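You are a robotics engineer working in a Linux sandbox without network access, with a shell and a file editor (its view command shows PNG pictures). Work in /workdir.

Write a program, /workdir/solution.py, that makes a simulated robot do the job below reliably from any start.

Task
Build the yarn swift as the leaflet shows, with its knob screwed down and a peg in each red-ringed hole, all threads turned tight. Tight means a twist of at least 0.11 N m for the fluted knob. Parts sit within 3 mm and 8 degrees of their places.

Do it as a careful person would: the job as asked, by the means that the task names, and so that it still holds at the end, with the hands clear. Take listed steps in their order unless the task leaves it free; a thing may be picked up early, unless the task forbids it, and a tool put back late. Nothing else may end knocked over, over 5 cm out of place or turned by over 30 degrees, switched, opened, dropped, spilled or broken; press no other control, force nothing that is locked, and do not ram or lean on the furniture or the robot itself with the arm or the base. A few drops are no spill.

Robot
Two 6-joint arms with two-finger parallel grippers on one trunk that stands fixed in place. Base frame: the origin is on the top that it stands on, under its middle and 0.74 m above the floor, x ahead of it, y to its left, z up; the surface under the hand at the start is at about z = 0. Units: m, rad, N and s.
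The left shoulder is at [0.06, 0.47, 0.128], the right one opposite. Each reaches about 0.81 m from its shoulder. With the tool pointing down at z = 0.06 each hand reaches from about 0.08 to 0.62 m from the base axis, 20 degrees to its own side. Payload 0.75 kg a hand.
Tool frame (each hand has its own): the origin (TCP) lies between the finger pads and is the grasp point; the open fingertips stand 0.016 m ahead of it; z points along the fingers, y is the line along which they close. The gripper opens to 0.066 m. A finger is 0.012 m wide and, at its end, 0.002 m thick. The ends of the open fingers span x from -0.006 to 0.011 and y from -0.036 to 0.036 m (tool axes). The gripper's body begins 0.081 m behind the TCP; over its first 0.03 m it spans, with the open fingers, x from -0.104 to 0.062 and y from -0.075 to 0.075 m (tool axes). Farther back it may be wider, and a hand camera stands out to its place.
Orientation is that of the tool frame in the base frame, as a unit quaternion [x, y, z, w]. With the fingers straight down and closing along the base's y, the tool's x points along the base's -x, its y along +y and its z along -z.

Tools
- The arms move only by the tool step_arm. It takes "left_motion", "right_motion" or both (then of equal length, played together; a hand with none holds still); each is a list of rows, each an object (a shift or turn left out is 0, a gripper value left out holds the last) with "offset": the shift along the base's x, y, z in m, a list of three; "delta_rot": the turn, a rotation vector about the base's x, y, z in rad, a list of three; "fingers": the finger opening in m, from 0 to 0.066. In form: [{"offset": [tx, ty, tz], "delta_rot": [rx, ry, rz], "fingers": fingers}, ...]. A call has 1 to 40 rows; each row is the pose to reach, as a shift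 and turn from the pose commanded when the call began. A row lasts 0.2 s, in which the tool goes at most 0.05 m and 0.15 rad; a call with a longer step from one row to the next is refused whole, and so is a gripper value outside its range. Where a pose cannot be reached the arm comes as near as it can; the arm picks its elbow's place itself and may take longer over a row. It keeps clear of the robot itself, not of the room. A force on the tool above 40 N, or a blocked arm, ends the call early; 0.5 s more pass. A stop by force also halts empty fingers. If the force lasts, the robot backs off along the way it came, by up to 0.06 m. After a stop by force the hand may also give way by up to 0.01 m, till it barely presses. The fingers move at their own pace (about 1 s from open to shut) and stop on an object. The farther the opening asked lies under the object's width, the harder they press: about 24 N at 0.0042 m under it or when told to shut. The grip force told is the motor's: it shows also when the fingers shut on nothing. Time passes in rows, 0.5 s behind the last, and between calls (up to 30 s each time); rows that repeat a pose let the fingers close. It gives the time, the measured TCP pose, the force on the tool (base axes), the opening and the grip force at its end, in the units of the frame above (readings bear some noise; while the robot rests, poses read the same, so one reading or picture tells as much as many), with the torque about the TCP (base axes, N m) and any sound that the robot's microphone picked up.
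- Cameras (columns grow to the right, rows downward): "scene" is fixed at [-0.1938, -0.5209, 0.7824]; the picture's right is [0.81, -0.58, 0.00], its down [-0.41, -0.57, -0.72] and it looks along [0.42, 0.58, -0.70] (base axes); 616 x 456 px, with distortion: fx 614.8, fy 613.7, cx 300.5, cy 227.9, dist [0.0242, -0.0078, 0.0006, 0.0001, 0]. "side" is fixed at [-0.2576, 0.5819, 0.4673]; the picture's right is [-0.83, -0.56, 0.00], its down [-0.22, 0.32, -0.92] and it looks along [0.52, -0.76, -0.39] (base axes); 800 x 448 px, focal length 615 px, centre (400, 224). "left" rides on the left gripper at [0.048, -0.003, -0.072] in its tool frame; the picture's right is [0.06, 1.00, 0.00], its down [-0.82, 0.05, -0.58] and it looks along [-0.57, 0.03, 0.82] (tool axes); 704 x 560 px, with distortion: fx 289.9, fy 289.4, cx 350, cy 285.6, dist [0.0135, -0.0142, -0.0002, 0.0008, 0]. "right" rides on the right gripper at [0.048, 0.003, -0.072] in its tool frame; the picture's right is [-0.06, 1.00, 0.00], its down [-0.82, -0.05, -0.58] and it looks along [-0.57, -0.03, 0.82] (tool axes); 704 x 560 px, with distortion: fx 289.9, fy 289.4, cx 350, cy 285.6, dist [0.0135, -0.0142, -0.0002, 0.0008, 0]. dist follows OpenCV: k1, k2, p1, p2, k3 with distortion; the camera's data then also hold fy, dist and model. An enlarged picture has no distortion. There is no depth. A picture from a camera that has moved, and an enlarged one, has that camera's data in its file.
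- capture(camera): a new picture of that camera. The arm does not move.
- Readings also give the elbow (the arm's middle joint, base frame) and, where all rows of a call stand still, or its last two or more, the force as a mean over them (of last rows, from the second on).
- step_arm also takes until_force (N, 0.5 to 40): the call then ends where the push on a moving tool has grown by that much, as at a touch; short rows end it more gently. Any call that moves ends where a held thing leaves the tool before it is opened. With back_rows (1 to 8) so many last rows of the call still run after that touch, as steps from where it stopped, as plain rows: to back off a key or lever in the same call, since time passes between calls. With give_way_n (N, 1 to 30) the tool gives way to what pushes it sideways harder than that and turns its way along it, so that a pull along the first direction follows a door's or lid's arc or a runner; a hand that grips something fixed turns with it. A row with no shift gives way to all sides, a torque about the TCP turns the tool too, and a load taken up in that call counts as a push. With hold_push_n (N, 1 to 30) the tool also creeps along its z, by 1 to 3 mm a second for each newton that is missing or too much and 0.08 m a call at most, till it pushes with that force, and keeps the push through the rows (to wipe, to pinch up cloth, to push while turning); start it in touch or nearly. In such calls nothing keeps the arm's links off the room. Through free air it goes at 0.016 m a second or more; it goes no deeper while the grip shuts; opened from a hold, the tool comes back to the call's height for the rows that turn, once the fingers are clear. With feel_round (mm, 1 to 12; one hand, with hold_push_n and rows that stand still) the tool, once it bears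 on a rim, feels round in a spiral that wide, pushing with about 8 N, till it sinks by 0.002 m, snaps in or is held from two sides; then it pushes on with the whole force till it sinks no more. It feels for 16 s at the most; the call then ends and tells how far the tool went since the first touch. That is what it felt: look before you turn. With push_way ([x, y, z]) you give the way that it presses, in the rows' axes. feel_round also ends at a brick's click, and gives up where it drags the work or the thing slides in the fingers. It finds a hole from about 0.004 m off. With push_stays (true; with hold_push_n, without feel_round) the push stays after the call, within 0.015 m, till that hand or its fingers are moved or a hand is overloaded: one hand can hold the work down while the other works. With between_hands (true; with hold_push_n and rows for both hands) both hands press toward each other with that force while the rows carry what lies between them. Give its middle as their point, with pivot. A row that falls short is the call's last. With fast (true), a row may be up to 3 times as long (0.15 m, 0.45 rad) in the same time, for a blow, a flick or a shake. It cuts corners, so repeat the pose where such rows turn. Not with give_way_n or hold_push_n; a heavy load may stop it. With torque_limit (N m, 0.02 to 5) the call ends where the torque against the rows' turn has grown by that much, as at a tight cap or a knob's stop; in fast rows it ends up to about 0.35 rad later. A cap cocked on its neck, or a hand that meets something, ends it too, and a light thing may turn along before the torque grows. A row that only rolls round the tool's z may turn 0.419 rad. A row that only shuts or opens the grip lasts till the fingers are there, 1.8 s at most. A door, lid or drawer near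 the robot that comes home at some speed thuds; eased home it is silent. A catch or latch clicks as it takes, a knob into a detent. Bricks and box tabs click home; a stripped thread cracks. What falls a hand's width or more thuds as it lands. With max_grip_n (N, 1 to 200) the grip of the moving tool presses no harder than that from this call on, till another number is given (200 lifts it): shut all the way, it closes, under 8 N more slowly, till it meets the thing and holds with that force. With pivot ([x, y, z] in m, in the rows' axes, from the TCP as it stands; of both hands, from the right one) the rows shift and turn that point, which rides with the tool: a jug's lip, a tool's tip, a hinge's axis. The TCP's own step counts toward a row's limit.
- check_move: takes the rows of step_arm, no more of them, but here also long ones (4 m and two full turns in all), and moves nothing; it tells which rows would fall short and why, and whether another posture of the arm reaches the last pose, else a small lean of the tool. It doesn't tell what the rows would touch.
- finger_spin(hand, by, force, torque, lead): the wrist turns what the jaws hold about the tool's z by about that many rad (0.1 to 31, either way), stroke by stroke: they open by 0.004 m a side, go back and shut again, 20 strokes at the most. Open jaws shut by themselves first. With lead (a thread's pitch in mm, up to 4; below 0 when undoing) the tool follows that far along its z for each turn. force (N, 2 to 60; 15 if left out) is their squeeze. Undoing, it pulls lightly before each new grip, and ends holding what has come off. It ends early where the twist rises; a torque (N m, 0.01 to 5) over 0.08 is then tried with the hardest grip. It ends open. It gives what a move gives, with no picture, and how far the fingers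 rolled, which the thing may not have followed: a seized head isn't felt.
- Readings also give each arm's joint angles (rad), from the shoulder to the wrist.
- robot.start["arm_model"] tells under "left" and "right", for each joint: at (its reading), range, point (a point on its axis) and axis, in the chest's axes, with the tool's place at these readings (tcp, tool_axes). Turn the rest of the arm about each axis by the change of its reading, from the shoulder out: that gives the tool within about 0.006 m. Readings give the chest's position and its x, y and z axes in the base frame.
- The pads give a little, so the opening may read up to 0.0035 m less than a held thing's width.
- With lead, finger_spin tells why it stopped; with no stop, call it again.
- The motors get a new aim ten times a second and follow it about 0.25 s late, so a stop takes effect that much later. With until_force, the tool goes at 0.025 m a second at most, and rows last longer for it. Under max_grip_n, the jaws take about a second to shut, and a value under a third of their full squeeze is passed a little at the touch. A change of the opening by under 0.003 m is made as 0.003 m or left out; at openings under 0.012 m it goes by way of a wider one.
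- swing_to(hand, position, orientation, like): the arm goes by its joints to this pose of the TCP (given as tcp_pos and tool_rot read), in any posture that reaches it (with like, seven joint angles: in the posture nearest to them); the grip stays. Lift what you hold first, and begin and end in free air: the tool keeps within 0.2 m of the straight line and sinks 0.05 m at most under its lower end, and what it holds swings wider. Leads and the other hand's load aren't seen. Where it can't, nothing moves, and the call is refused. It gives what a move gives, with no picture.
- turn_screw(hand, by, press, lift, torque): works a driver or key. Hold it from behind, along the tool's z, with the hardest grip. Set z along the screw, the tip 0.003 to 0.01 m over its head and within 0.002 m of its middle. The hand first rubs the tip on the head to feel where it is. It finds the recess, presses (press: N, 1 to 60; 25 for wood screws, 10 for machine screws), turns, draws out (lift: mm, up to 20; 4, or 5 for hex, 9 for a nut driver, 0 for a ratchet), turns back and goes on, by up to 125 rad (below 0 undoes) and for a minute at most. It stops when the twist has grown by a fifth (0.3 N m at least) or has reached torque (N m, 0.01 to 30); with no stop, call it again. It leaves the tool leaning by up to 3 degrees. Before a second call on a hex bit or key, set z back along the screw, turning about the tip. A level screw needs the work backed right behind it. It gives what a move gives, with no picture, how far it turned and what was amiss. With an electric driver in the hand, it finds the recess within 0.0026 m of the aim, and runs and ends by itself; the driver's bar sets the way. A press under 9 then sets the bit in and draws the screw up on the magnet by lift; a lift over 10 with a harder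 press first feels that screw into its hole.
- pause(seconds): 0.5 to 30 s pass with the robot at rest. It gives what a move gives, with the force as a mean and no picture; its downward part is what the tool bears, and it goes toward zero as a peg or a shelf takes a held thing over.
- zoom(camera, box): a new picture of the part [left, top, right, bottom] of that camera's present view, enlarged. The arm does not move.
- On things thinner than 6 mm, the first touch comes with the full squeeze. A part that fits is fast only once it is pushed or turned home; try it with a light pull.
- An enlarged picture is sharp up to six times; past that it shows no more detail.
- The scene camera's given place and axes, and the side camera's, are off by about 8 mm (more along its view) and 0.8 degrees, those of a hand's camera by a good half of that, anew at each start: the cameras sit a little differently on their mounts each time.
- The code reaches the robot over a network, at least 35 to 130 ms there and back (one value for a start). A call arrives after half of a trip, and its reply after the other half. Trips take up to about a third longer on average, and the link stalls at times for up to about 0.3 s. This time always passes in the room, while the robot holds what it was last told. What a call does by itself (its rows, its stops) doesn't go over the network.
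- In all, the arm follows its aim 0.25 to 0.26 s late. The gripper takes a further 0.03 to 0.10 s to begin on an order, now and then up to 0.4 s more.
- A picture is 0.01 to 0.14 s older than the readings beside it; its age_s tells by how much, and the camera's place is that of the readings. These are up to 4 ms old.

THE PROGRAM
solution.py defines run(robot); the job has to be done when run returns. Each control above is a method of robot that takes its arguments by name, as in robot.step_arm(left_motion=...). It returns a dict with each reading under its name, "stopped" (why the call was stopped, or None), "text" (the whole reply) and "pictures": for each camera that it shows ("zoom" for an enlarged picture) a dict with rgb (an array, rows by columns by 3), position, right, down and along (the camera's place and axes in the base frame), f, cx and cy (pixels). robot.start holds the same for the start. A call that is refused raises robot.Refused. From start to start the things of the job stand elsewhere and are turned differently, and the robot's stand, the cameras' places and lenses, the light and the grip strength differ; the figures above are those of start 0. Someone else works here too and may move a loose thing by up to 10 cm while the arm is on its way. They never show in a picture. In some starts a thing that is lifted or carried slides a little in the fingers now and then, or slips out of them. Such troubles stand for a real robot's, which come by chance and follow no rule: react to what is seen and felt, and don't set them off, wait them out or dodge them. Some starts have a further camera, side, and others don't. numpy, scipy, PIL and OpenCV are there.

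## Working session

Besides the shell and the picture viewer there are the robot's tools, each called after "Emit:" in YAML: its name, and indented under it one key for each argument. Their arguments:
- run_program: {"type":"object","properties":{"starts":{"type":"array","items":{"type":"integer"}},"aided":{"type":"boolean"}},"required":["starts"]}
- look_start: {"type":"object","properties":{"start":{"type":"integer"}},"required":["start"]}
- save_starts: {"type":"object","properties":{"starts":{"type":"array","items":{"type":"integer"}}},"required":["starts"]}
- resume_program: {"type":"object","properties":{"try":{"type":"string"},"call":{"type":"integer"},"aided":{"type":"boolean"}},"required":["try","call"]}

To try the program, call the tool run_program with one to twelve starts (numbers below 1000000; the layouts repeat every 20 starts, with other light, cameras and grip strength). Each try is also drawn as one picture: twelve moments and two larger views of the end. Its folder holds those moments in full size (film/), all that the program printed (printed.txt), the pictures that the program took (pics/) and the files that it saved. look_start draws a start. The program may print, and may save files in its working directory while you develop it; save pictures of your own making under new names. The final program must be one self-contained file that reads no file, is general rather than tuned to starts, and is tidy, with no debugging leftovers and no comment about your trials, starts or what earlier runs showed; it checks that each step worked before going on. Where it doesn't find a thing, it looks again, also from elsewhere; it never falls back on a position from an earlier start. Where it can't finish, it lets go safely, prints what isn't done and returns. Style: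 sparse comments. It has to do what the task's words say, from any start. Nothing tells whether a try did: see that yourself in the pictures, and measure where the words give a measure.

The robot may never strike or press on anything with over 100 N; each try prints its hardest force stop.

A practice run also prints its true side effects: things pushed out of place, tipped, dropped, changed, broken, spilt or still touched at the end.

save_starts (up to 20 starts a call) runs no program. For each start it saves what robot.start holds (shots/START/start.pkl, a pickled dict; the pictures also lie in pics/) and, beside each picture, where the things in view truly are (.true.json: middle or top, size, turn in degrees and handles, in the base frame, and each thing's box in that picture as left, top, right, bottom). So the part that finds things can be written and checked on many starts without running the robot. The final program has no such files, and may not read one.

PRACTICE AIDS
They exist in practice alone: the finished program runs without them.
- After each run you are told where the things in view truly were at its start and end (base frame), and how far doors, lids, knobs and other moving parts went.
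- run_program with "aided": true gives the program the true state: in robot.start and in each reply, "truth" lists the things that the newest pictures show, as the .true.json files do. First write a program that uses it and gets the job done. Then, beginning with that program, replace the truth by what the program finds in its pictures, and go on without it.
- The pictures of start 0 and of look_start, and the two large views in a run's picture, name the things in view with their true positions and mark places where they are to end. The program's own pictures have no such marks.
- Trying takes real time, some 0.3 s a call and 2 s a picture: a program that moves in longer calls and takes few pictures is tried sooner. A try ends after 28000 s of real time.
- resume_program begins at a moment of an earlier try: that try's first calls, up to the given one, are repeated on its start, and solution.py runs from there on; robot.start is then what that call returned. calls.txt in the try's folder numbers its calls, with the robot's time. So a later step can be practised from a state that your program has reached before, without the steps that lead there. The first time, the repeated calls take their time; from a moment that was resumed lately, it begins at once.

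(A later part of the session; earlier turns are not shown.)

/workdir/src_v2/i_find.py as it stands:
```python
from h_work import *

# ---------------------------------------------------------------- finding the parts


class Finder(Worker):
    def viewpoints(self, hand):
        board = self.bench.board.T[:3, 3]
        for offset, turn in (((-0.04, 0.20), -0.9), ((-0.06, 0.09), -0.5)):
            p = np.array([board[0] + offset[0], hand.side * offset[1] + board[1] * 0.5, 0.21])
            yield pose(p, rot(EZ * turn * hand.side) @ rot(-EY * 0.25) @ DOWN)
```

```bash
cd /workdir; cat src/f_bench.py src/g_plan.py
```

```text
from e_hand import *

# ---------------------------------------------------------------- what stands where

LEAFLET = Shape().hull([(x, y, z) for x, z in ((173, 0), (330, 270), (400, 270), (400, 0)) for y in (-290, 290)])
LEAFLET.box((350, -900, 0), (500, 900, 900), False)
STAND = Shape().lathe([(48, 0), (48, 85)]).box((-400, -30, 0), (25, 30, 700), False)
STAND.box((-60, 375, 0), (155, 565, 25), False).box((-60, -565, 0), (155, -375, 25), False)
STAND.box((0, 410, 0), (120, 530, 170), False).box((0, -530, 0), (120, -410, 170), False)
TABLE = Shape().box((-900, -900, -100), (900, 900, 0), False)
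SLAB, BLOCKS = Shape().box((-165, -260, 0), (165, 260, 9), False), Shape()
BLOCKS.solids = BOARD.solids[1:]


class Thing:
    """A part of the kit. Once it is built in, it sits on another one."""

    def __init__(self, name, shape, height, width, face, tint):
        """width: where it is gripped; face: the height of its outline from above; tint: green/red and blue/green."""
        self.name, self.shape, self.height, self.width = name, shape, height, width * MM
        self.face, self.tint = face * MM, np.array(tint)
        self.T, self.lost, self.on, self.hand = None, True, None, None

    def tinted(self, rgb):
        ratios = (rgb[..., 1:] + 1) / (rgb[..., :2] + 1)
        return np.all((ratios > self.tint[:, 0]) & (ratios < self.tint[:, 1]), axis=-1)

    @property
    def known(self):
        return not self.lost and (self.on is None or self.on.known)

    @property
    def lying(self):
        return tilt_of(self.T) > 50 * DEG

    @property
    def is_bar(self):
        return self.shape in (BROWN, PALE)

    def rides_on(self, other):
        return self is other or self.on is not None and self.on.rides_on(other)

    def play(self, wide=False):
        """How far it may be from where it was last seen."""
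        k = 4 if wide else 1
        if self.hand:
            tool = self.hand.pose
            return spread((2.5 * k, 0.6, 2 * k), (1.5, 3 * k, 1.5 * k), tool, apply(tool, TIP) - self.T[:3, 3])
        if self.shape is BOARD:
            return None
        if self.on and self.is_bar:
            return spread((0.3, 0.3, 0.5), (0.7, 0.7, 2 * k if self.shape is BROWN else 0.5))
        if self.on:
            return spread((0.3, 0.3, 0.7 * k), (0.7, 0.7, 0))
        if self.is_bar:
            return spread((2 * k, 2 * k, 0.7 * k), (2 * k, 0.3 * k, k), self.T)
        if tilt_of(self.T) > 6 * DEG:
            return spread((2 * k, 2 * k, 0.7 * k), 1.5 * k, lever=self.T[:3, 2] * self.height / 2)
        if self.shape is PEG:
            return spread((0.8 * k, 0.8 * k, 0.1), (1, 1, 0))
        return spread((2 * k, 2 * k, 0.1), 0)


class Bench:
    def __init__(self, robot):
        self.robot = robot
        self.hands = [Hand(robot, 'left'), Hand(robot, 'right')]
        self.board = Thing('board', BOARD, FELT_Z, 330, 8.7, ((1.03, 1.7), (0.6, 0.96)))
        self.base = Thing('base', BASE, SPINDLE_TOP, 8, 23, ((0.5, 0.92), (0.55, 1.0)))
        self.washer = Thing('washer', WASHER, WASHER_HEIGHT, 30, 8, ((0.55, 1.0), (0.1, 0.6)))
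        self.brown = Thing('brown bar', BROWN, BAR_HEIGHT, 26, 16, ((0.45, 0.745), (0.5, 0.92)))
        self.pale = Thing('pale bar', PALE, BAR_HEIGHT, 26, 16, ((0.7, 1.03), (0.6, 0.98)))
        self.knob = Thing('knob', KNOB, KNOB_HEIGHT, 35, 18, ((0.5, 0.9), (0.6, 0.97)))
        self.pegs = [Thing('peg', PEG, PEG_HEIGHT, 14, 9, ((0.62, 1.08), (0.55, 1.1))) for _ in range(4)]
        self.things = [self.board, self.base, self.brown, self.pale, self.washer, self.knob] + self.pegs
        self.picture, self.fit, self.anchored = None, None, False

    @property
    def mounted(self):
        return [bar for bar in (self.brown, self.pale) if bar.on]

    def on_spindle(self, height, yaw=0.0):
        return flat_pose(self.base.T[:3, 3] + EZ * height, yaw)

    @staticmethod
    def hole(bar, along):
        return flat_pose(apply(bar.T, [along, 0, BAR_HEIGHT - STUB]))

    def put(self, thing, T):
        """Notes a new pose for the thing and for all that sits on it."""
        for other in self.things:
            if other is not thing and other.rides_on(thing):
                other.T = T @ inv(thing.T) @ other.T
        thing.T = T

    @contextmanager
    def supposing(self, thing, T):
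        was = [other.T for other in self.things]
        self.put(thing, T)
        try:
            yield
        finally:
            for other, old in zip(self.things, was):
                other.T = old

    def lose(self, thing):
        """A part of the cross that has gone from its place tells that the cross has turned."""
        if thing.is_bar and thing.on:
            thing = self.brown
        thing.lost = True
        if thing is self.base and self.mounted:
            self.brown.lost = True

    def recentre(self):
        """Shifts the map so that the robot stands at its origin, as both hands have found it."""
        offset = np.mean([hand.offsets[6:] for hand in self.hands], axis=0) * [1, 1, 0, 0, 0, 1]
        back = inv(moved(np.eye(4), offset))
        for thing in self.things:
            if thing.T is not None:
                thing.T = back @ thing.T
        for hand in self.hands:
            hand.offsets[6:] -= offset
            hand.sightings = [(q, back @ T, covariance) for q, T, covariance in hand.sightings]
            hand.refit()

    def items(self, hand=None):
        items = {thing: Item(thing.shape, thing.T, thing.play(), rides=thing.hand is not None)
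                 for thing in self.things if thing.known and thing.hand in (None, hand)}
        for thing, item in items.items():
            item.parent = items.get(thing.on)
        return items

    @staticmethod
    def in_fingers(hand, picture, loose):
        """Fits the held part: it is where it was, unless the picture clearly shows it elsewhere."""
        stays, slid = (Item(hand.held.shape, hand.pose @ hand.grip, play, rides=True) for play in (hand.held.play(), loose))
        Fit([picture], [stays, hand.fingers()]).refine((1.3, 1, 1))
        Fit([picture], [slid, hand.fingers()]).search(slid).refine()
        item = slid if slid.support > stays.support + 0.08 else stays
        if item.found:
            hand.grip = inv(hand.pose) @ item.T
        item.T, item.loose, item.unseen = hand.pose @ hand.grip, np.zeros((6, 6)), True
        return item

    def look(self, hand, focus=None, loose=None, picture=None):
        """Fits the hand's picture: corrects the hand's pose, its hold and the things in view."""
        self.picture = picture = picture or hand.picture()
        picture.pose = hand.pose @ hand.mount
        if hand.held:
            hand.held.T = hand.pose @ hand.grip
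        items = self.items(hand)
        if loose is not None:
            items[focus].loose = loose
        if hand.held:
            items[hand.held] = self.in_fingers(hand, picture, items[hand.held].loose)
        fit = Fit([picture], [*items.values(), hand.fingers()], hand.camera_spread())
        fit.search(by=[item for thing, item in items.items() if not thing.hand and (loose is None or thing is not focus)])
        if focus and not focus.hand:
            fit.search(items[focus])
        fit.refine()
        self.anchored = sum(item.support * item.shown for item in items.values() if item.found and not item.rides) > 50
        if self.anchored:
            tool, lever = fit.camera @ inv(hand.mount), np.eye(6)
            lever[:3, 3:] = np.cross(np.eye(3), tool[:3, 3] - fit.camera[:3, 3]).T
            hand.learn(tool, lever @ fit.camera_covariance() @ lever.T)
            for thing, item in items.items():
                if item.found and not thing.hand:
                    self.put(thing, item.T)
        if hand.held:
            hand.held.T = hand.pose @ hand.grip
        self.fit = fit
        return items

    def obstacles(self, *but):
        found = [(thing.shape, inv(thing.T)) for thing in self.things[1:]
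                 if thing.known and not thing.hand and thing not in but]
        return found + [(BLOCKS, inv(self.board.T)), (LEAFLET, inv(self.board.T)), (STAND, np.eye(4))]

    def ground(self):
        return [(SLAB, inv(self.board.T)), (TABLE, np.eye(4))]

    def spin(self, angle):
        """The turn about the spindle."""
        return self.base.T @ flat_pose((0, 0, 0), angle) @ inv(self.base.T)
from f_bench import *

# ---------------------------------------------------------------- planning grasps and ways


def lattice(low, high, step=12):
    axes = [np.linspace(a, b, int(math.ceil((b - a) / step)) + 1) for a, b in zip(low, high)]
    return np.stack(np.meshgrid(*axes), -1).reshape(-1, 3) * MM


BODY = np.vstack([lattice((-24, -78, -75), (24, 78, -75)), lattice((-24, -78, -102), (24, 78, -102), 26),
                  lattice((30, -11, -88), (66, 11, -66)), lattice((-118, -28, -110), (-30, 28, -110), 15),
                  lattice((-118, -28, -148), (-118, 28, -148), 28), lattice((-40, -40, -230), (40, 40, -130), 50)])
FINGER = np.vstack([lattice((x0, y0, z), (x1, y1, z)) for x0, x1, y0, y1, z in (
    (-3, 9, 0, 2, 16), (-6, 11, 0, 7, 5), (-11, 13, 1, 13, -8), (-18, 17, 4, 20, -24), (-29, 28, 4, 26, -42),
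    (-24, 24, 5, 28, -60))])
HULLS = {BASE: np.array([heading(k * 15 * DEG) * 70 * MM for k in range(24)]),
         WASHER: lattice((-12, -12, 0), (12, 12, 0)), KNOB: lattice((-14, -14, 0), (14, 14, 0), 14),
         PEG: np.vstack([lattice((0, 0, 0), (0, 0, 0)), lattice((-7, -7, 14), (7, 7, 100), 15)]),
         BROWN: lattice((-175, -13, 0), (175, 13, 0), 13), PALE: lattice((-175, -13, 0), (175, 13, 0), 13)}


def hand_points(opening):
    finger = FINGER + EY * opening / 2
    return np.vstack([BODY, finger, finger * [1, -1, 1]])


def clearance(points, obstacles):
    return min(shape.distance(apply(back, points)).min() for shape, back in obstacles)


def grips(thing, upright=False):
    """Poses of the tool in the part's frame, each with a cost."""
    depth = {BASE: 39.0, WASHER: 1.0, KNOB: 5.0, PEG: 68.0}.get(thing.shape, 3.0) * MM
    if upright:
        yield pose(EZ * (depth + TIP[2]), DOWN), 0.0
        return
    if thing.lying:
        for tilt, height in product((-45, -50, 50, -55, 55, -40, 60), (68, 55, 80)):
            R = rot(-EY * tilt * DEG) @ DOWN
            yield pose(np.array([2.5 * np.sign(tilt), 0, height]) * MM - R @ TIP, R), (tilt / 40) ** 2 + (height != 68)
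        return
    pad = min(thing.height - depth, 20 * MM) / 2
    shifts = {BROWN: (-27, -18, -9, 0, 9, 18, 27), PALE: (-38, -29, 29, 38)}.get(thing.shape, (0,))
    for tilt in (0, 10, 20, -10, -20) + (30, 40, -30) * (not thing.is_bar):
        R = rot(-EY * tilt * DEG) @ DOWN
        tip = depth + 5 * MM * abs(math.sin(tilt * DEG))
        for shift in shifts:
            p = np.array([shift * MM + (depth + pad - tip) * math.tan(tilt * DEG) * 0.7, 0, tip])
            yield pose(p - R @ TIP, R), (tilt / 25) ** 2 * (1 if tilt > 0 else 1.5) + (shift / 40) ** 2 + (abs(shift) < 20) * thing.is_bar


Plan = namedtuple('Plan', 'cost hand grip start')
NO_PLAN = Plan(math.inf, None, None, None)


class Planner:
    """A goal is a pair: a function that gives the part's pose from what is known by now, and a cost."""

    def __init__(self, bench):
        self.bench = bench

    @staticmethod
    def opening(thing):
        return thing.width + (24 if thing.shape is PEG else 18) * MM

    @staticmethod
    def strain(hand, T, rise):
        """How awkward it is to reach this pose, and as much higher; inf if the arm cannot."""
        stretch = hand.chain.stretch(shifted(T, EZ * rise))
        if stretch > 0.592 or T[2, 2] > -0.35:
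            return math.inf
        low, high = hand.solve(T), hand.solve(shifted(T, EZ * rise))
        if low is None or high is None or abs(low[5]) > 2.8:
            return math.inf
        return (max(stretch - 0.55, 0) / 0.025) ** 2 + (low[5] / 2.5) ** 2 + (T[2, 1] / 0.15) ** 2

    def crowding(self, T, opening, obstacles, rise):
        points = apply(T, hand_points(opening))
        if clearance(points, self.bench.ground()) < 0.3 * MM:
            return math.inf
        free = clearance(np.vstack([points, points + EZ * rise / 2]), obstacles)
        return math.inf if free < -0.5 * MM else (max(16 * MM - free, 0) / (6 * MM)) ** 2 + 20 * max(4 - free / MM, 0)

    def room(self, *poses):
        """How clear of all that is not part of the swift a bar is at these poses."""
        own = [thing for thing in self.bench.things if thing.is_bar or thing.rides_on(self.bench.base)]
        return clearance(np.vstack([apply(T, HULLS[BROWN]) for T in poses]), self.bench.obstacles(*own))

    def cramping(self, *poses):
        free = self.room(*poses)
        return math.inf if free < 0 else (max(14 * MM - free, 0) / (4 * MM)) ** 2

    def best(self, hand, poses, opening, obstacles, rise):
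        """The cheapest of these (tool pose, cost) pairs, as (cost, number)."""
        ranked = sorted((self.strain(hand, T, rise) + cost, k) for k, (T, cost) in enumerate(poses))
        best = (math.inf, None)
        for cost, k in ranked:
            if cost >= best[0]:
                break
            best = min(best, (cost + self.crowding(poses[k][0], opening, obstacles, rise), k), key=lambda b: b[0])
        return best

    @staticmethod
    def alike(thing):
        """Turns about the part's own z that leave it as it is."""
        count = 2 if thing.is_bar else 24
        return [flat_pose((0, 0, 0), 2 * math.pi * k / count) for k in range(count)]

    def landing(self, hand, thing, grip, goals, rise):
        """The cheapest goal for a part held this way, turned to suit the arm: (cost, goal function)."""
        goals = [(goal, cost + (self.cramping(goal()) if thing.is_bar else 0)) for goal, cost in goals]
        ways = list(product(goals, self.alike(thing)))
        poses = [(goal() @ turn @ grip, cost) for (goal, cost), turn in ways]
        cost, k = self.best(hand, poses, thing.width + 10 * MM, self.bench.obstacles(thing), rise)
        return cost, lambda: ways[k][0][0]() @ ways[k][1]

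    def transfer(self, thing, goals, rise, upright=False):
        """The best way to take the part so that it can be brought to one of the goals."""
        obstacles, opening = self.bench.obstacles(thing), self.opening(thing)
        starts = [thing.T @ turn for turn in self.alike(thing)]
        best = NO_PLAN
        for (grip, cost), hand in product(sorted(grips(thing, upright), key=lambda pair: pair[1]), self.bench.hands):
            if cost >= best.cost:
                break
            take, k = self.best(hand, [(T @ grip, 0) for T in starts], opening, obstacles, 50 * MM)
            if cost + take < best.cost:
                plan = Plan(cost + take + self.landing(hand, thing, grip, goals, rise)[0], hand, grip, starts[k])
                best = plan if plan.cost < best.cost else best
        return best

    def headroom(self, thing, bars):
        """How clear of these bars the part stays when it is lifted straight up."""
        points = apply(thing.T, HULLS[thing.shape])
        column = np.vstack([points + EZ * z for z in np.arange(0, 80, 8) * MM])
        return clearance(column, [(bar.shape, inv(bar.T)) for bar in bars])

    def free_spots(self, thing):
        """Goals where the part can be put down: empty holders for a peg, else bare felt or table."""
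        board, obstacles = self.bench.board.T, self.bench.obstacles(thing)
        if thing.shape is PEG:
            spots = [board @ pose(p) for p in HOLDERS]
            return [(lambda T=T: T, 0) for T in spots if clearance(apply(T, [EZ * 0.06]), obstacles) > 0]
        spots = []
        for x, y, yaw in product(np.arange(-243, 140, 27), np.arange(-378, 380, 27), (90, 0, 30, -30)[:1 + 3 * thing.is_bar]):
            local = flat_pose((x * MM, y * MM, 0), yaw * DEG)
            beyond = (np.abs(apply(local, HULLS[thing.shape])[:, :2]) - BOARD_REACH).max(1)
            on_felt = beyond.max() < (25 if thing.is_bar else -12) * MM
            T = board @ shifted(local, EZ * FELT_Z * on_felt)
            points = apply(T, HULLS[thing.shape])
            if on_felt or beyond.min() > 20 * MM and points[:, 0].min() > 0 and np.abs(points[:, 1]).max() < 0.45:
                free = clearance(np.vstack([points + EZ * z * MM for z in (8, 50, 70)]), obstacles)
                if free > 14 * MM:
                    spots.append((lambda T=T: T, (max(45 * MM - free, 0) / 0.015) ** 2 + 2 * (not on_felt)))
        return spots

    def relay(self, thing, goals, rise, upright):
        """A free spot that the part can be moved to, and from there to a goal: (cost, plan, spot)."""
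        middle = (thing.T[:3, 3] + 2 * goals[0][0]()[:3, 3]) / 3
        spots = sorted(self.free_spots(thing), key=lambda spot: spot[1] + (norm(spot[0]()[:3, 3] - middle) / 0.08) ** 2)
        best, tried = (math.inf, NO_PLAN, None), []
        for spot in spots:
            if len(tried) >= (8 if best[0] < 18 else 60):
                break
            if any(norm(gap(spot[0](), T) * [1, 1, 1, 0, 0, 0.07]) < (20 + len(tried)) * MM for T in tried):
                continue
            tried.append(spot[0]())
            with self.bench.supposing(thing, spot[0]()):
                onward = self.transfer(thing, goals, rise, upright).cost
            if onward < best[0]:
                plan = self.transfer(thing, [spot], 30 * MM)
                best = min(best, (onward + plan.cost, plan, spot), key=lambda b: b[0])
        return best

    def turning(self, bars, angle):
        """How best to lead the mounted bars round between loose fingers: (cost, hand, tool poses)."""
        bench, best = self.bench, (math.inf, None, None)
        shares = np.linspace(0, 1, int(abs(angle) / (3 * DEG)) + 2)
        rooms = [self.room(*(bench.spin(angle * s) @ bar.T for bar in bars)) for s in shares]
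        if min(rooms) < min(rooms[0] - MM, 6 * MM):
            return best
        for tilt, bar, radius, flip, hand in product((0, 20, -20, 35), bars, (-90, 90, -155, 155), (0, math.pi), bench.hands):
            R = rot(-EY * tilt * DEG) @ DOWN
            T = bar.T @ flat_pose((radius * MM, 0, 0), flip) @ pose(EZ * 4 * MM - R @ TIP, R)
            poses = [bench.spin(angle * s) @ T for s in shares]
            cost = (tilt / 25) ** 2 + max(self.strain(hand, P, 50 * MM) for P in poses[::4] + poses[-1:])
            if cost < best[0] and abs(hand.solve(poses[0])[5] - hand.solve(poses[-1])[5]) < abs(angle) + 1.5:
                for s in (0, 0.5, 1):
                    with bench.supposing(bench.brown, bench.spin(angle * s) @ bench.brown.T):
                        cost += self.crowding(bench.spin(angle * s) @ T, 44 * MM, bench.obstacles(bar), 40 * MM)
                best = min(best, (cost, hand, poses), key=lambda b: b[0])
        return best

    def route(self, hand, goal, opening=0.0):
        """Tool poses that lead clear of everything to the goal: up, across and down."""
        start, grip = hand.aimed, hand.grip if hand.held else np.eye(4)
        q0, q1 = hand.aim, hand.solve(goal)
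        if q1 is None:
            raise Trouble('out of reach')
        points = hand_points(max(hand.width, opening))
        if hand.held:
            points = np.vstack([points, apply(grip, HULLS[hand.held.shape])])
        obstacles = self.bench.obstacles() + self.bench.ground()
        free = lambda T: clearance(apply(T, points), obstacles)
        turn = goal[:3, :3] @ start[:3, :3].T
        by_joints = (q1[0] - q0[0]) * hand.chain.axes[0, 2] + (q1[5] - q0[5]) * (hand.chain.frames(q0)[2][5, 2])
        yaw = by_joints + wrap(math.atan2(turn[1, 0] - turn[0, 1], turn[0, 0] + turn[1, 1]) - by_joints)
        aside = np.cross(EZ, unit(goal[:3, 3] - start[:3, 3]))
        ways = product(np.arange(min(start[2, 3], goal[2, 3]), 0.27, 0.015), (0, -0.05, 0.05, -0.11, 0.11))
        best = (4 * MM, None)
        for height, bend in sorted(ways, key=lambda way: way[0] + 0.7 * abs(way[1])):
            A, B = (self.raised(hand, T, height) for T in (start, goal))
            if min(free(A), free(B)) <= best[0]:
                continue
            across = [A] + [T @ inv(grip) for T in sweep(A @ grip, B @ grip, 18 * MM if bend else 25 * MM, yaw)]
            across = [shifted(T, aside * bend * math.sin(math.pi * k / (len(across) - 1)) ** 2) for k, T in enumerate(across)]
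            margin = min(map(free, across))
            if margin <= best[0] or any(norm(gap(a, b)[:3]) > 45 * MM for a, b in zip(across, across[1:])):
                continue
            joints = [hand.solve(T) for T in across]
            if any(q is None for q in joints) or np.abs(np.diff(joints, axis=0)).max() > 0.5:
                continue
            if all(min(map(free, sweep(end, top, 8 * MM))) > min(free(end) - 3 * MM, MM) for end, top in ((start, A), (goal, B))):
                up, down = (sweep(a, b, 20 * MM) if norm(gap(a, b)) > MM else [] for a, b in ((start, A), (B, goal)))
                best = (margin, up + across + [B] + down)
                if margin > 14 * MM:
                    break
        if best[1] is None:
            raise Trouble('no free way')
        return best[1]

    @staticmethod
    def raised(hand, T, height):
        """T lifted to this height, and drawn toward the shoulder as far as the arm's reach demands."""
        if T[2, 3] >= height:
            return T
        T = shifted(T, EZ * (height - T[2, 3]))
        reach = apply(T, hand.chain.wrist) - hand.chain.shoulder
        excess = norm(reach[:2]) - math.sqrt(0.59 ** 2 - reach[2] ** 2)
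        return shifted(T, -unit(reach * [1, 1, 0]) * max(excess, 0))
```

```bash
cd /workdir; cat src/h_work.py src/i_find.py
```

```text
from g_plan import *

# ---------------------------------------------------------------- handling one part


def squared(thing, T):
    """The part's pose in the tool's frame once the pads have closed on it."""
    across = T[:3, 1] * np.sign(T[1, 1]) if thing.is_bar else unit(EY - T[1, 2] * T[:3, 2])
    T = pose(TIP, rot_between(across, EY)) @ pose(-TIP) @ T
    return shifted(T, -EY * T[1, 3])


class Worker:
    def __init__(self, robot):
        self.robot, self.bench = robot, Bench(robot)
        self.planner = Planner(self.bench)

    def note(self, *words):
        pass

    @staticmethod
    def parked(hand):
        return pose([0.28, 0.52 * hand.side, 0.23], DOWN)

    def travel(self, hand, T, **options):
        for other in self.bench.hands:
            if other is not hand:
                self.park(other)
        self.move(hand, T, **options)

    def move(self, hand, T, **options):
        if hand.was_stopped:
            hand.swing(hand.lead(hand.aim))
        hand.trim = np.zeros(6)
        hand.follow(self.planner.route(hand, T, options.get('fingers', 0.0)), **options)

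    def is_parked(self, hand):
        return norm(hand.reading[:3, 3] - self.parked(hand)[:3, 3]) < 0.03

    def park(self, hand):
        if not self.is_parked(hand):
            self.move(hand, hand.true(hand.chain.inverse(self.parked(hand))))
            hand.swing(self.parked(hand))

    def withdraw(self, hand, distance=45 * MM):
        """Backs out along the fingers, or up with a part."""
        T = hand.aimed
        way = -T[:3, 2] if not hand.held else EZ if hand.held.lying else hand.held.T[:3, 2]
        for d in np.arange(distance, 0, -5 * MM):
            back = shifted(T, way * d)
            if hand.solve(back) is not None:
                return hand.go(back, 10 * MM)

    def confirm(self, hand, thing):
        """Looks, and makes sure that the thing, and what the hand holds, are about where they were."""
        bench, before = self.bench, thing.T
        items = bench.look(hand, thing)
        doubts = [other for other, item in items.items() if item.missing and bench.anchored and other is not bench.board or
                  other in (thing, hand.held) and not item.found and item.shown > 25]
        for doubtful in doubts:
            if not items[doubtful].found:
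                items = bench.look(hand, doubtful, doubtful.play(wide=True), bench.picture)
            if not items[doubtful].found and items[doubtful].shown > 25:
                if not doubtful.hand:
                    bench.lose(doubtful)
                raise Trouble(f'the {doubtful.name} is not where it was')
        return norm(thing.T[:3, 3] - before[:3, 3])

    def settle(self, hand, T, point, tolerance, tries=8):
        """Hops until the point, given in the tool's frame, rests over its place for T."""
        goal, up = hand.solve(T), hand.solve(shifted(T, EZ * 8 * MM))
        if goal is None or up is None:
            raise Trouble('out of reach')
        up = goal + np.where(up >= goal, 1, -1) * np.maximum(np.abs(up - goal), 0.012)
        for k in range(tries):
            error = apply(hand.pose, point) - apply(T, point)
            if norm(error[:2]) < tolerance * (1 + 0.1 * k) and abs(error[2]) < 2 * MM:
                return
            if k:
                hand.trim += 0.5 * (goal - hand.q)
            rise = [hand.aim + (up - hand.aim) * s for s in (0.6, 1)]
            hand.play([hand.lead(q) for q in rise + [up + (goal - up) * s for s in (0.35, 0.65, 0.9, 1, 1)]])

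    def straddle(self, hand, thing, grip, opening):
        """Brings the open fingers down round the thing, to the tool pose grip in its frame."""
        target = lambda: thing.T @ grip
        top = apply(thing.T, np.vstack([HULLS[thing.shape], EZ * thing.height]))[:, 2].max() if not thing.is_bar else \
            apply(thing.T, [grip[0, 3], 0, thing.height])[2]
        over = top + 10 * MM - apply(target(), TIP)[2]
        self.travel(hand, self.planner.raised(hand, target(), target()[2, 3] + over + 25 * MM), fingers=opening)
        if self.confirm(hand, thing) > 12 * MM:
            raise Trouble(f'the {thing.name} has been moved')
        hand.go(shifted(target(), EZ * over))
        self.confirm(hand, thing)
        self.settle(hand, shifted(target(), EZ * over), TIP, MM)
        hand.go(target(), 6 * MM)
        for _ in range(3):
            high = hand.pose[2, 3] - target()[2, 3]
            if high > 0.8 * MM:
                hand.go(shifted(hand.aimed, -EZ * min(high, 3 * MM)), 2 * MM)

    def take(self, thing, plan):
        hand, turn = plan.hand, inv(thing.T) @ plan.start
        self.note('take', thing, plan)
        self.straddle(hand, thing, turn @ plan.grip, self.planner.opening(thing))
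        hand.set_fingers(0.0)
        hand.held, hand.grip, thing.hand, thing.on = thing, squared(thing, inv(hand.pose) @ thing.T @ turn), hand, None
        thing.T = hand.pose @ hand.grip
        if not hand.grips:
            raise Trouble(f'the fingers have missed the {thing.name}')
        self.withdraw(hand, 25 * MM)
        self.confirm(hand, thing)

    def carry(self, hand, goals, height):
        """Carries the held part to this height over the handiest goal, which it returns."""
        cost, goal = self.planner.landing(hand, hand.held, inv(hand.grip), goals, height + 5 * MM)
        if cost == math.inf:
            raise Trouble(f'the {hand.held.name} cannot be put in place as it is held')
        self.travel(hand, shifted(goal(), EZ * height) @ inv(hand.grip))
        return goal

    def miss(self, hand, goal):
        return hand.held.T[:3, 3] - goal[:3, 3]

    def hover(self, hand, goal, mate):
        """Brings the held part to rest at goal(), judged by the camera."""
        for _ in range(3):
            T = goal() @ inv(hand.grip)
            if norm(gap(T, hand.aimed)) > 12 * MM:
                hand.go(T, 8 * MM)
            self.settle(hand, T, hand.grip[:3, 3], 0.55 * MM)
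            self.confirm(hand, mate)
            miss = self.miss(hand, goal())
            if norm(miss[:2]) < 0.8 * MM and abs(miss[2]) < 2.5 * MM:
                return

    def sink(self, hand, goal, height):
        """Lowers the held part to this height over its place; tells how high it is then."""
        hand.go(shifted(hand.aimed, -EZ * (self.miss(hand, goal())[2] - height)), 3.5 * MM)
        self.bench.look(hand)
        self.note('sink', self.miss(hand, goal()))
        return self.miss(hand, goal())[2]

    def enter(self, hand, goal, mouth, mate):
        """Sets the part on its mate, which it meets at the height mouth over its place, till it goes in."""
        spots = lattice((-3, -3, 0), (3, 3, 0), 0.3)
        near = lambda offsets: np.exp(-(np.linalg.norm(offsets[..., :2], axis=-1) / MM) ** 4)
        belief = (1 + (spots ** 2).sum(1) / (1.6 * MM) ** 2) ** -3
        for _ in range(20):
            aside = spots[np.argmax(near(spots[:, None] - spots) @ belief)]
            self.hover(hand, lambda: shifted(goal(), aside + EZ * (mouth + 3 * MM)), mate)
            height = self.sink(hand, goal, mouth - 3 * MM)
            if mouth - 2.2 * MM < height < mouth - 0.6 * MM:
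                height = self.sink(hand, goal, height - 2.5 * MM)
            if height < mouth - 2.2 * MM:
                return
            belief *= 1 - 0.8 * near(spots - self.miss(hand, goal()))
            hand.go(shifted(hand.aimed, EZ * 7 * MM))
        raise Trouble(f'the {hand.held.name} does not go in')

    def lower(self, hand, goal, height):
        """Lowers the part in short steps, down to this height or till it stalls; tells how high it is then."""
        now = self.miss(hand, goal())[2]
        while now > height + 1.5 * MM:
            step = min(now - height, 12 * MM if now - height > 15 * MM else 5 * MM)
            before, now = now, self.sink(hand, goal, now - step)
            if before - now < 0.4 * step:
                break
        return now

    def let_go(self, hand, slack):
        thing = hand.held
        thing.T = hand.pose @ hand.grip
        hand.set_fingers(min(thing.width + slack, OPEN))
        hand.held = thing.hand = None

    def put_down(self, hand, spots=None):
        thing = hand.held
        goal = self.carry(hand, spots or self.planner.free_spots(thing), 28 * MM)
        self.bench.look(hand)
        if thing.shape is PEG:
            self.enter(hand, goal, STUB, thing)
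        self.lower(hand, goal, -MM)
        self.let_go(hand, 14 * MM)
        thing.T = flat_pose([*thing.T[:2, 3], goal()[2, 3]], yaw_of(thing.T))
        self.withdraw(hand)

    def set_down_here(self, hand):
        """Lowers the part where it is, till it stalls, and lets go."""
        below = flat_pose([*hand.held.T[:2, 3], 0])
        self.lower(hand, lambda: below, 0.0)
        self.let_go(hand, 14 * MM)
        self.withdraw(hand)
from h_work import *

# ---------------------------------------------------------------- finding the parts

ON_ITS_SIDE = pose((-PEG_HEIGHT / 2, 0, 9 * MM), rot(EY * math.pi / 2))


class Overhead:
    """A picture redrawn from straight above, true to scale for what lies at one height."""
    CELL, RIM = 2 * MM, 160

    def __init__(self, picture, height):
        x, y = np.meshgrid(np.arange(-0.02, 0.62, self.CELL), np.arange(-0.56, 0.56, self.CELL))
        self.places = np.dstack([x, y, np.full_like(x, height)])
        uv = picture.project(self.places)
        self.rgb, self.seen = picture.sample(uv), picture.inside(uv)

    def matches(self, thing, attitude, yaws):
        """Level poses, the likeliest first, at which the thing's outline and colour show."""
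        points, tangents, _ = thing.shape.edges(apply(inv(attitude), EZ), (16 if thing.shape is BOARD else 9 if thing.shape is BASE else 5) * MM)
        points, tangents = apply(attitude, points), tangents @ attitude[:3, :3].T
        keep = (np.abs(points[:, 2] - thing.face) < 5.5 * MM) & (np.abs(tangents[:, 2]) < 0.5)
        points, tangents, inner = points[keep], tangents[keep], face_points(thing, attitude)
        maps = np.concatenate([soften(edge_channels(self.rgb), 3), [thing.tinted(self.rgb) - 0.5]]) * self.seen
        maps = np.pad(maps.astype(np.float32), ((0, 0), (self.RIM, self.RIM), (self.RIM, self.RIM)))
        rows, columns = self.seen.shape
        best, best_yaw = np.full((rows, columns), -1.0, np.float32), np.zeros((rows, columns))
        for yaw in yaws:
            R, score = rot(EZ * yaw), np.zeros((rows, columns), np.float32)
            ways = direction_of(*np.cross(EZ, tangents @ R.T)[:, :2].T)
            for places, channels, weight in ((inner, [8] * len(inner), 0.3 * len(points) / len(inner)), (points, ways, 1)):
                for channel, (i, j, _) in zip(channels, np.round(places @ R.T / self.CELL).astype(int) + self.RIM):
                    score += maps[channel, j:j + rows, i:i + columns]
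                score *= weight
            best_yaw[score > best] = yaw
            best = np.maximum(best, score)
        peaks = np.argwhere((best == ndimage.maximum_filter(best, 9)) & (best > 0.15 * len(points)))
        return [flat_pose(self.places[j, i], best_yaw[j, i]) for j, i in sorted(peaks, key=lambda at: -best[tuple(at)])]


def face_points(thing, attitude):
    """Some points spread over the side of the thing that shows from above."""
    points = lattice((-240, -240, 0), (240, 240, 0), 6)
    points[:, 2] = thing.shape.top(attitude, points)
    points = points[np.abs(points[:, 2] - thing.face) < 9 * MM - 2 * MM * (thing.shape is not PEG)]
    return points[np.random.default_rng(0).permutation(len(points))[:40]]


class Finder(Worker):
    def find_board(self, picture, camera_loose):
        bench = self.bench
        for match in Overhead(picture, FELT_Z).matches(bench.board, np.eye(4), np.arange(-30, 31) * DEG)[:3]:
            picture.pose = picture.given
            board = Item(BOARD, shifted(match, -EZ * FELT_Z), spread((15, 15, 0), (0, 0, 2)))
            pegs = [Item(PEG, board.T @ pose(p), parent=board) for p in HOLDERS]
            fit = Fit([picture], [board, *pegs], camera_loose)
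            if fit.search(board, [board, *pegs]).search().refine() and board.found:
                for thing, item in zip([bench.board] + bench.pegs, fit.items):
                    thing.T, thing.lost = item.T, False
                return

    def resting(self, thing, T):
        """How the thing comes to lie if it is let down from T."""
        bench, points = self.bench, HULLS[thing.shape] @ T[:3, :3].T
        under = [(other.shape, other.T) for other in bench.things[1:6] if other.known and not other.hand]
        ground = np.max([shape.top(at, points + T[:3, 3]) for shape, at in [(SLAB, bench.board.T)] + under], axis=0)
        plane = np.c_[np.ones(len(points)), points[:, :2]]
        z, *slope = linprog(plane.mean(0), -plane, points[:, 2] - ground, bounds=[(0, 1), (-0.4, 0.4), (-0.4, 0.4)]).x
        return pose([*T[:2, 3], z], rot_between(unit([*slope, 1]), EZ) @ T[:3, :3])

    def seats(self, thing):
        """Where a part may sit in the swift as built so far, or in a holder: (pose, what it is built onto)."""
        bench = self.bench
        if thing.shape is PEG:
            seats = [(bench.board.T @ pose(p), None) for p in HOLDERS]
            for bar, along, end in product(bench.mounted, (RING_AT, *OTHER_HOLES), (-1, 1)):
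                seats += [(bench.hole(bar, along * end), bar if along == RING_AT else None)] * bar.known
            return seats
        if not bench.base.known:
            return []
        if thing is bench.washer:
            return [(bench.on_spindle(HUB_TOP), bench.base)]
        if thing is bench.brown and bench.washer.on:
            return [(bench.on_spindle(BAR_SEAT, k * 18 * DEG), bench.base) for k in range(20)]
        if thing is bench.pale and bench.brown.on and bench.brown.known:
            return [(bench.on_spindle(BAR_SEAT, yaw_of(bench.brown.T) + math.pi / 2), bench.brown)]
        if thing is bench.knob and bench.pale.on:
            return [(bench.on_spindle(KNOB_SEAT + 6 * MM), bench.base)]
        return []

    def strays(self, thing, picture):
        """Poses, loose on the board or the table, that the picture suggests."""
        attitude = ON_ITS_SIDE if thing.shape is PEG else np.eye(4)
        yaws = np.arange(0, 180, 1.5) if thing.is_bar else np.arange(0, 360, 6) if thing.shape is PEG else [0]
        eye, poses = picture.pose[:3, 3], []
        for match in Overhead(picture, FELT_Z + thing.face).matches(thing, attitude, np.array(yaws) * DEG)[:25]:
            seen, level = match[:3, 3], match[2, 3]
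            for _ in range(2):
                at = shifted(match, (eye - seen) * (level - seen[2]) / (eye[2] - seen[2]))
                T = self.resting(thing, at @ attitude)
                level = (T @ inv(attitude))[2, 3] + thing.face
            middle = apply(T, EZ * thing.height / 2)[None]
            if level < 0.075 and clearance(middle, self.bench.obstacles(thing)) > min(thing.height, thing.width) / 4:
                poses.append(T)
        return poses[:6]

    def judge(self, thing, T, mate, picture, hand):
        """Fits the thing, and what sits on it, from this pose on: (merit, pose, mate)."""
        was, thing.on, thing.lost = thing.on, mate, False
        with self.bench.supposing(thing, T):
            items = self.bench.items(hand)
            items[thing].loose = thing.play(wide=True)
        thing.on, thing.lost = was, True
        own = [item for other, item in items.items() if items[thing] in item.lineage]
        for item in items.values():
            item.unseen = item not in own
        fit = Fit([picture], [*items.values()] + ([hand.fingers()] if hand else []))
        fit.search(items[thing], own).refine()
        shown = sum(item.shown for item in own)
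        if not items[thing].found or not (mate or self.coloured(thing, items[thing], fit)):
            return 0.0, None, None
        perched = mate is None and T[2, 3] > FELT_Z + 6 * MM and not (thing.is_bar or thing.shape is PEG)
        return sum(item.support * item.shown for item in own) / (shown + 8) * (0.8 if perched else 1), items[thing].T, mate

    @staticmethod
    def coloured(thing, item, fit):
        picture = fit.pictures[0]
        points = apply(item.T, np.outer(np.arange(30, 90, 6), EZ * MM) if thing.shape is PEG else face_points(thing, np.eye(4)))
        keep = picture.inside(picture.project(points))
        for other in fit.items:
            if other is not item:
                keep &= ~other.shape.hides(apply(inv(other.T), points), apply(inv(other.T), fit.camera[:3, 3]))
        return keep.any() and thing.tinted(picture.sample(picture.project(points[keep])[None])).mean() > 0.5

    def seek(self, picture, hand=None):
        """Looks for the lost things in a picture whose camera has been fitted; returns those found."""
        bench, found = self.bench, set()
        for thing in bench.things[1:]:
            if not thing.lost:
                continue
            taken = [other.T[:3, 3] for other in bench.pegs if other.known and thing.shape is PEG]
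            guesses = [seat for seat in self.seats(thing) if all(norm(seat[0][:3, 3] - p) > 0.01 for p in taken)]
            if not (thing.on and thing.is_bar):
                guesses += [(T, None) for T in self.strays(thing, picture)]
            merit, T, mate = max((self.judge(thing, *guess, picture, hand) for guess in guesses),
                                 key=lambda verdict: verdict[0], default=(0.0, None, None))
            self.note('seek', thing, merit, T, hand)
            if merit > 0.5:
                bench.put(thing, T)
                thing.lost, thing.on = False, mate
                found.add(thing)
        return found

    def glance(self):
        """Takes hints from the fixed cameras."""
        bench, loose = self.bench, spread(10, 0.9)
        for camera, data in self.robot.start['pictures'].items():
            if camera in ('left', 'right') or not any(thing.lost for thing in bench.things):
                continue
            if bench.board.lost:
                self.find_board(Picture(self.robot.capture(camera=camera)['pictures'][camera]), loose)
            if bench.board.known:
                whole = Picture(data)
                uv = whole.project(apply(bench.board.T, lattice((-240, -400, 0), (200, 400, 60), 800)))
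                box = np.clip([uv.min(0), uv.max(0)], 0, [whole.width, whole.height]).astype(int)
                picture = Picture(self.robot.zoom(camera=camera, box=box.ravel().tolist())['pictures']['zoom'])
                Fit([picture], list(bench.items().values()), loose).search().refine()
                self.seek(picture)

    def view(self, spot, hands):
        """Brings a hand's camera over this spot, and returns that hand; None if neither gets there."""
        turns = [(rot(EZ * yaw * DEG) @ rot(-EY * tilt * DEG) @ DOWN, (tilt / 20) ** 2 + (yaw / 90) ** 2)
                 for yaw in range(-90, 91, 30) for tilt in (0, 15, 30)]
        poses = [(pose([*spot[:2], 0] - R[:, 2] * 0.21, R), cost) for R, cost in turns]
        ways = [(*self.planner.best(hand, poses, OPEN, self.bench.obstacles(), 0.0), hand) for hand in hands]
        cost, k, hand = min(ways, key=lambda way: way[0] + 5 * bool(way[2].held))
        if cost == math.inf:
            return None
        self.travel(hand, poses[k][0])
        return hand

    def survey(self, hand):
        """Looks with this hand from where it is; returns the things that it makes sure of."""
        bench = self.bench
        items = bench.look(hand)
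        if not bench.anchored:
            return set()
        sure = set()
        for thing, item in items.items():
            if thing.hand or thing is bench.board:
                continue
            unlike = not item.found or thing.is_bar and not self.coloured(thing, item, bench.fit)
            if item.missing or unlike and item.shown > 35 and not thing.on:
                bench.lose(thing)
            elif not unlike or item.found and thing.on:
                sure.add(thing)
        return sure | self.seek(bench.picture, hand)

    def first_survey(self):
        """Finds the board, and lets each hand learn its true pose over it."""
        bench, sure = self.bench, set()
        self.glance()
        for hand in bench.hands:
            hand.swing(self.parked(hand))
        self.glance()
        for hand in bench.hands:
            if bench.board.lost:
                hand.swing(pose([0.24, 0.15 * hand.side, 0.27], DOWN))
                self.find_board(Picture(self.robot.capture(camera=hand.name)['pictures'][hand.name]), spread(6, 3))
                hand.swing(self.parked(hand))
        if bench.board.lost:
            raise Trouble('the board is nowhere to be seen')
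        for hand, (x, y) in product(bench.hands, ((0.02, 0.19), (-0.03, 0.06))):
            if self.view(apply(bench.board.T, [x, y * hand.side, 0]), [hand]):
                sure |= self.survey(hand)
        for _ in range(3):
            bench.recentre()
        return sure

    def locate(self):
        """Looks, from more and more places, till a hand's camera has shown each thing that was lost."""
        bench = self.bench
        wanted = {thing for thing in bench.things[1:] if thing.lost}
        if bench.board.lost:
            wanted -= self.first_survey()
        elif wanted:
            for hand in bench.hands:
                if not self.is_parked(hand):
                    wanted -= self.survey(hand)
            if wanted:
                for hand in bench.hands:
                    self.park(hand)
                self.glance()
        raster = list(apply(bench.board.T, lattice((-150, -300, 0), (110, 300, 0), 150)))
        visited = []
        while True:
            wanted |= {thing for thing in bench.things if thing.lost}
            if not wanted:
                return
            hints = [thing.T[:3, 3] for thing in bench.things if thing in wanted and thing.T is not None]
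            spots = hints + sorted(raster, key=lambda spot: norm(spot - (hints or [bench.board.T[:3, 3]])[0]))
            spots = [spot for spot in spots if all(norm((spot - old)[:2]) > 0.04 for old in visited)]
            if not spots:
                raise Trouble('not found: ' + ', '.join(thing.name for thing in wanted))
            visited.append(spots[0])
            hand = self.view(spots[0], bench.hands)
            if hand:
                wanted -= self.survey(hand)
```

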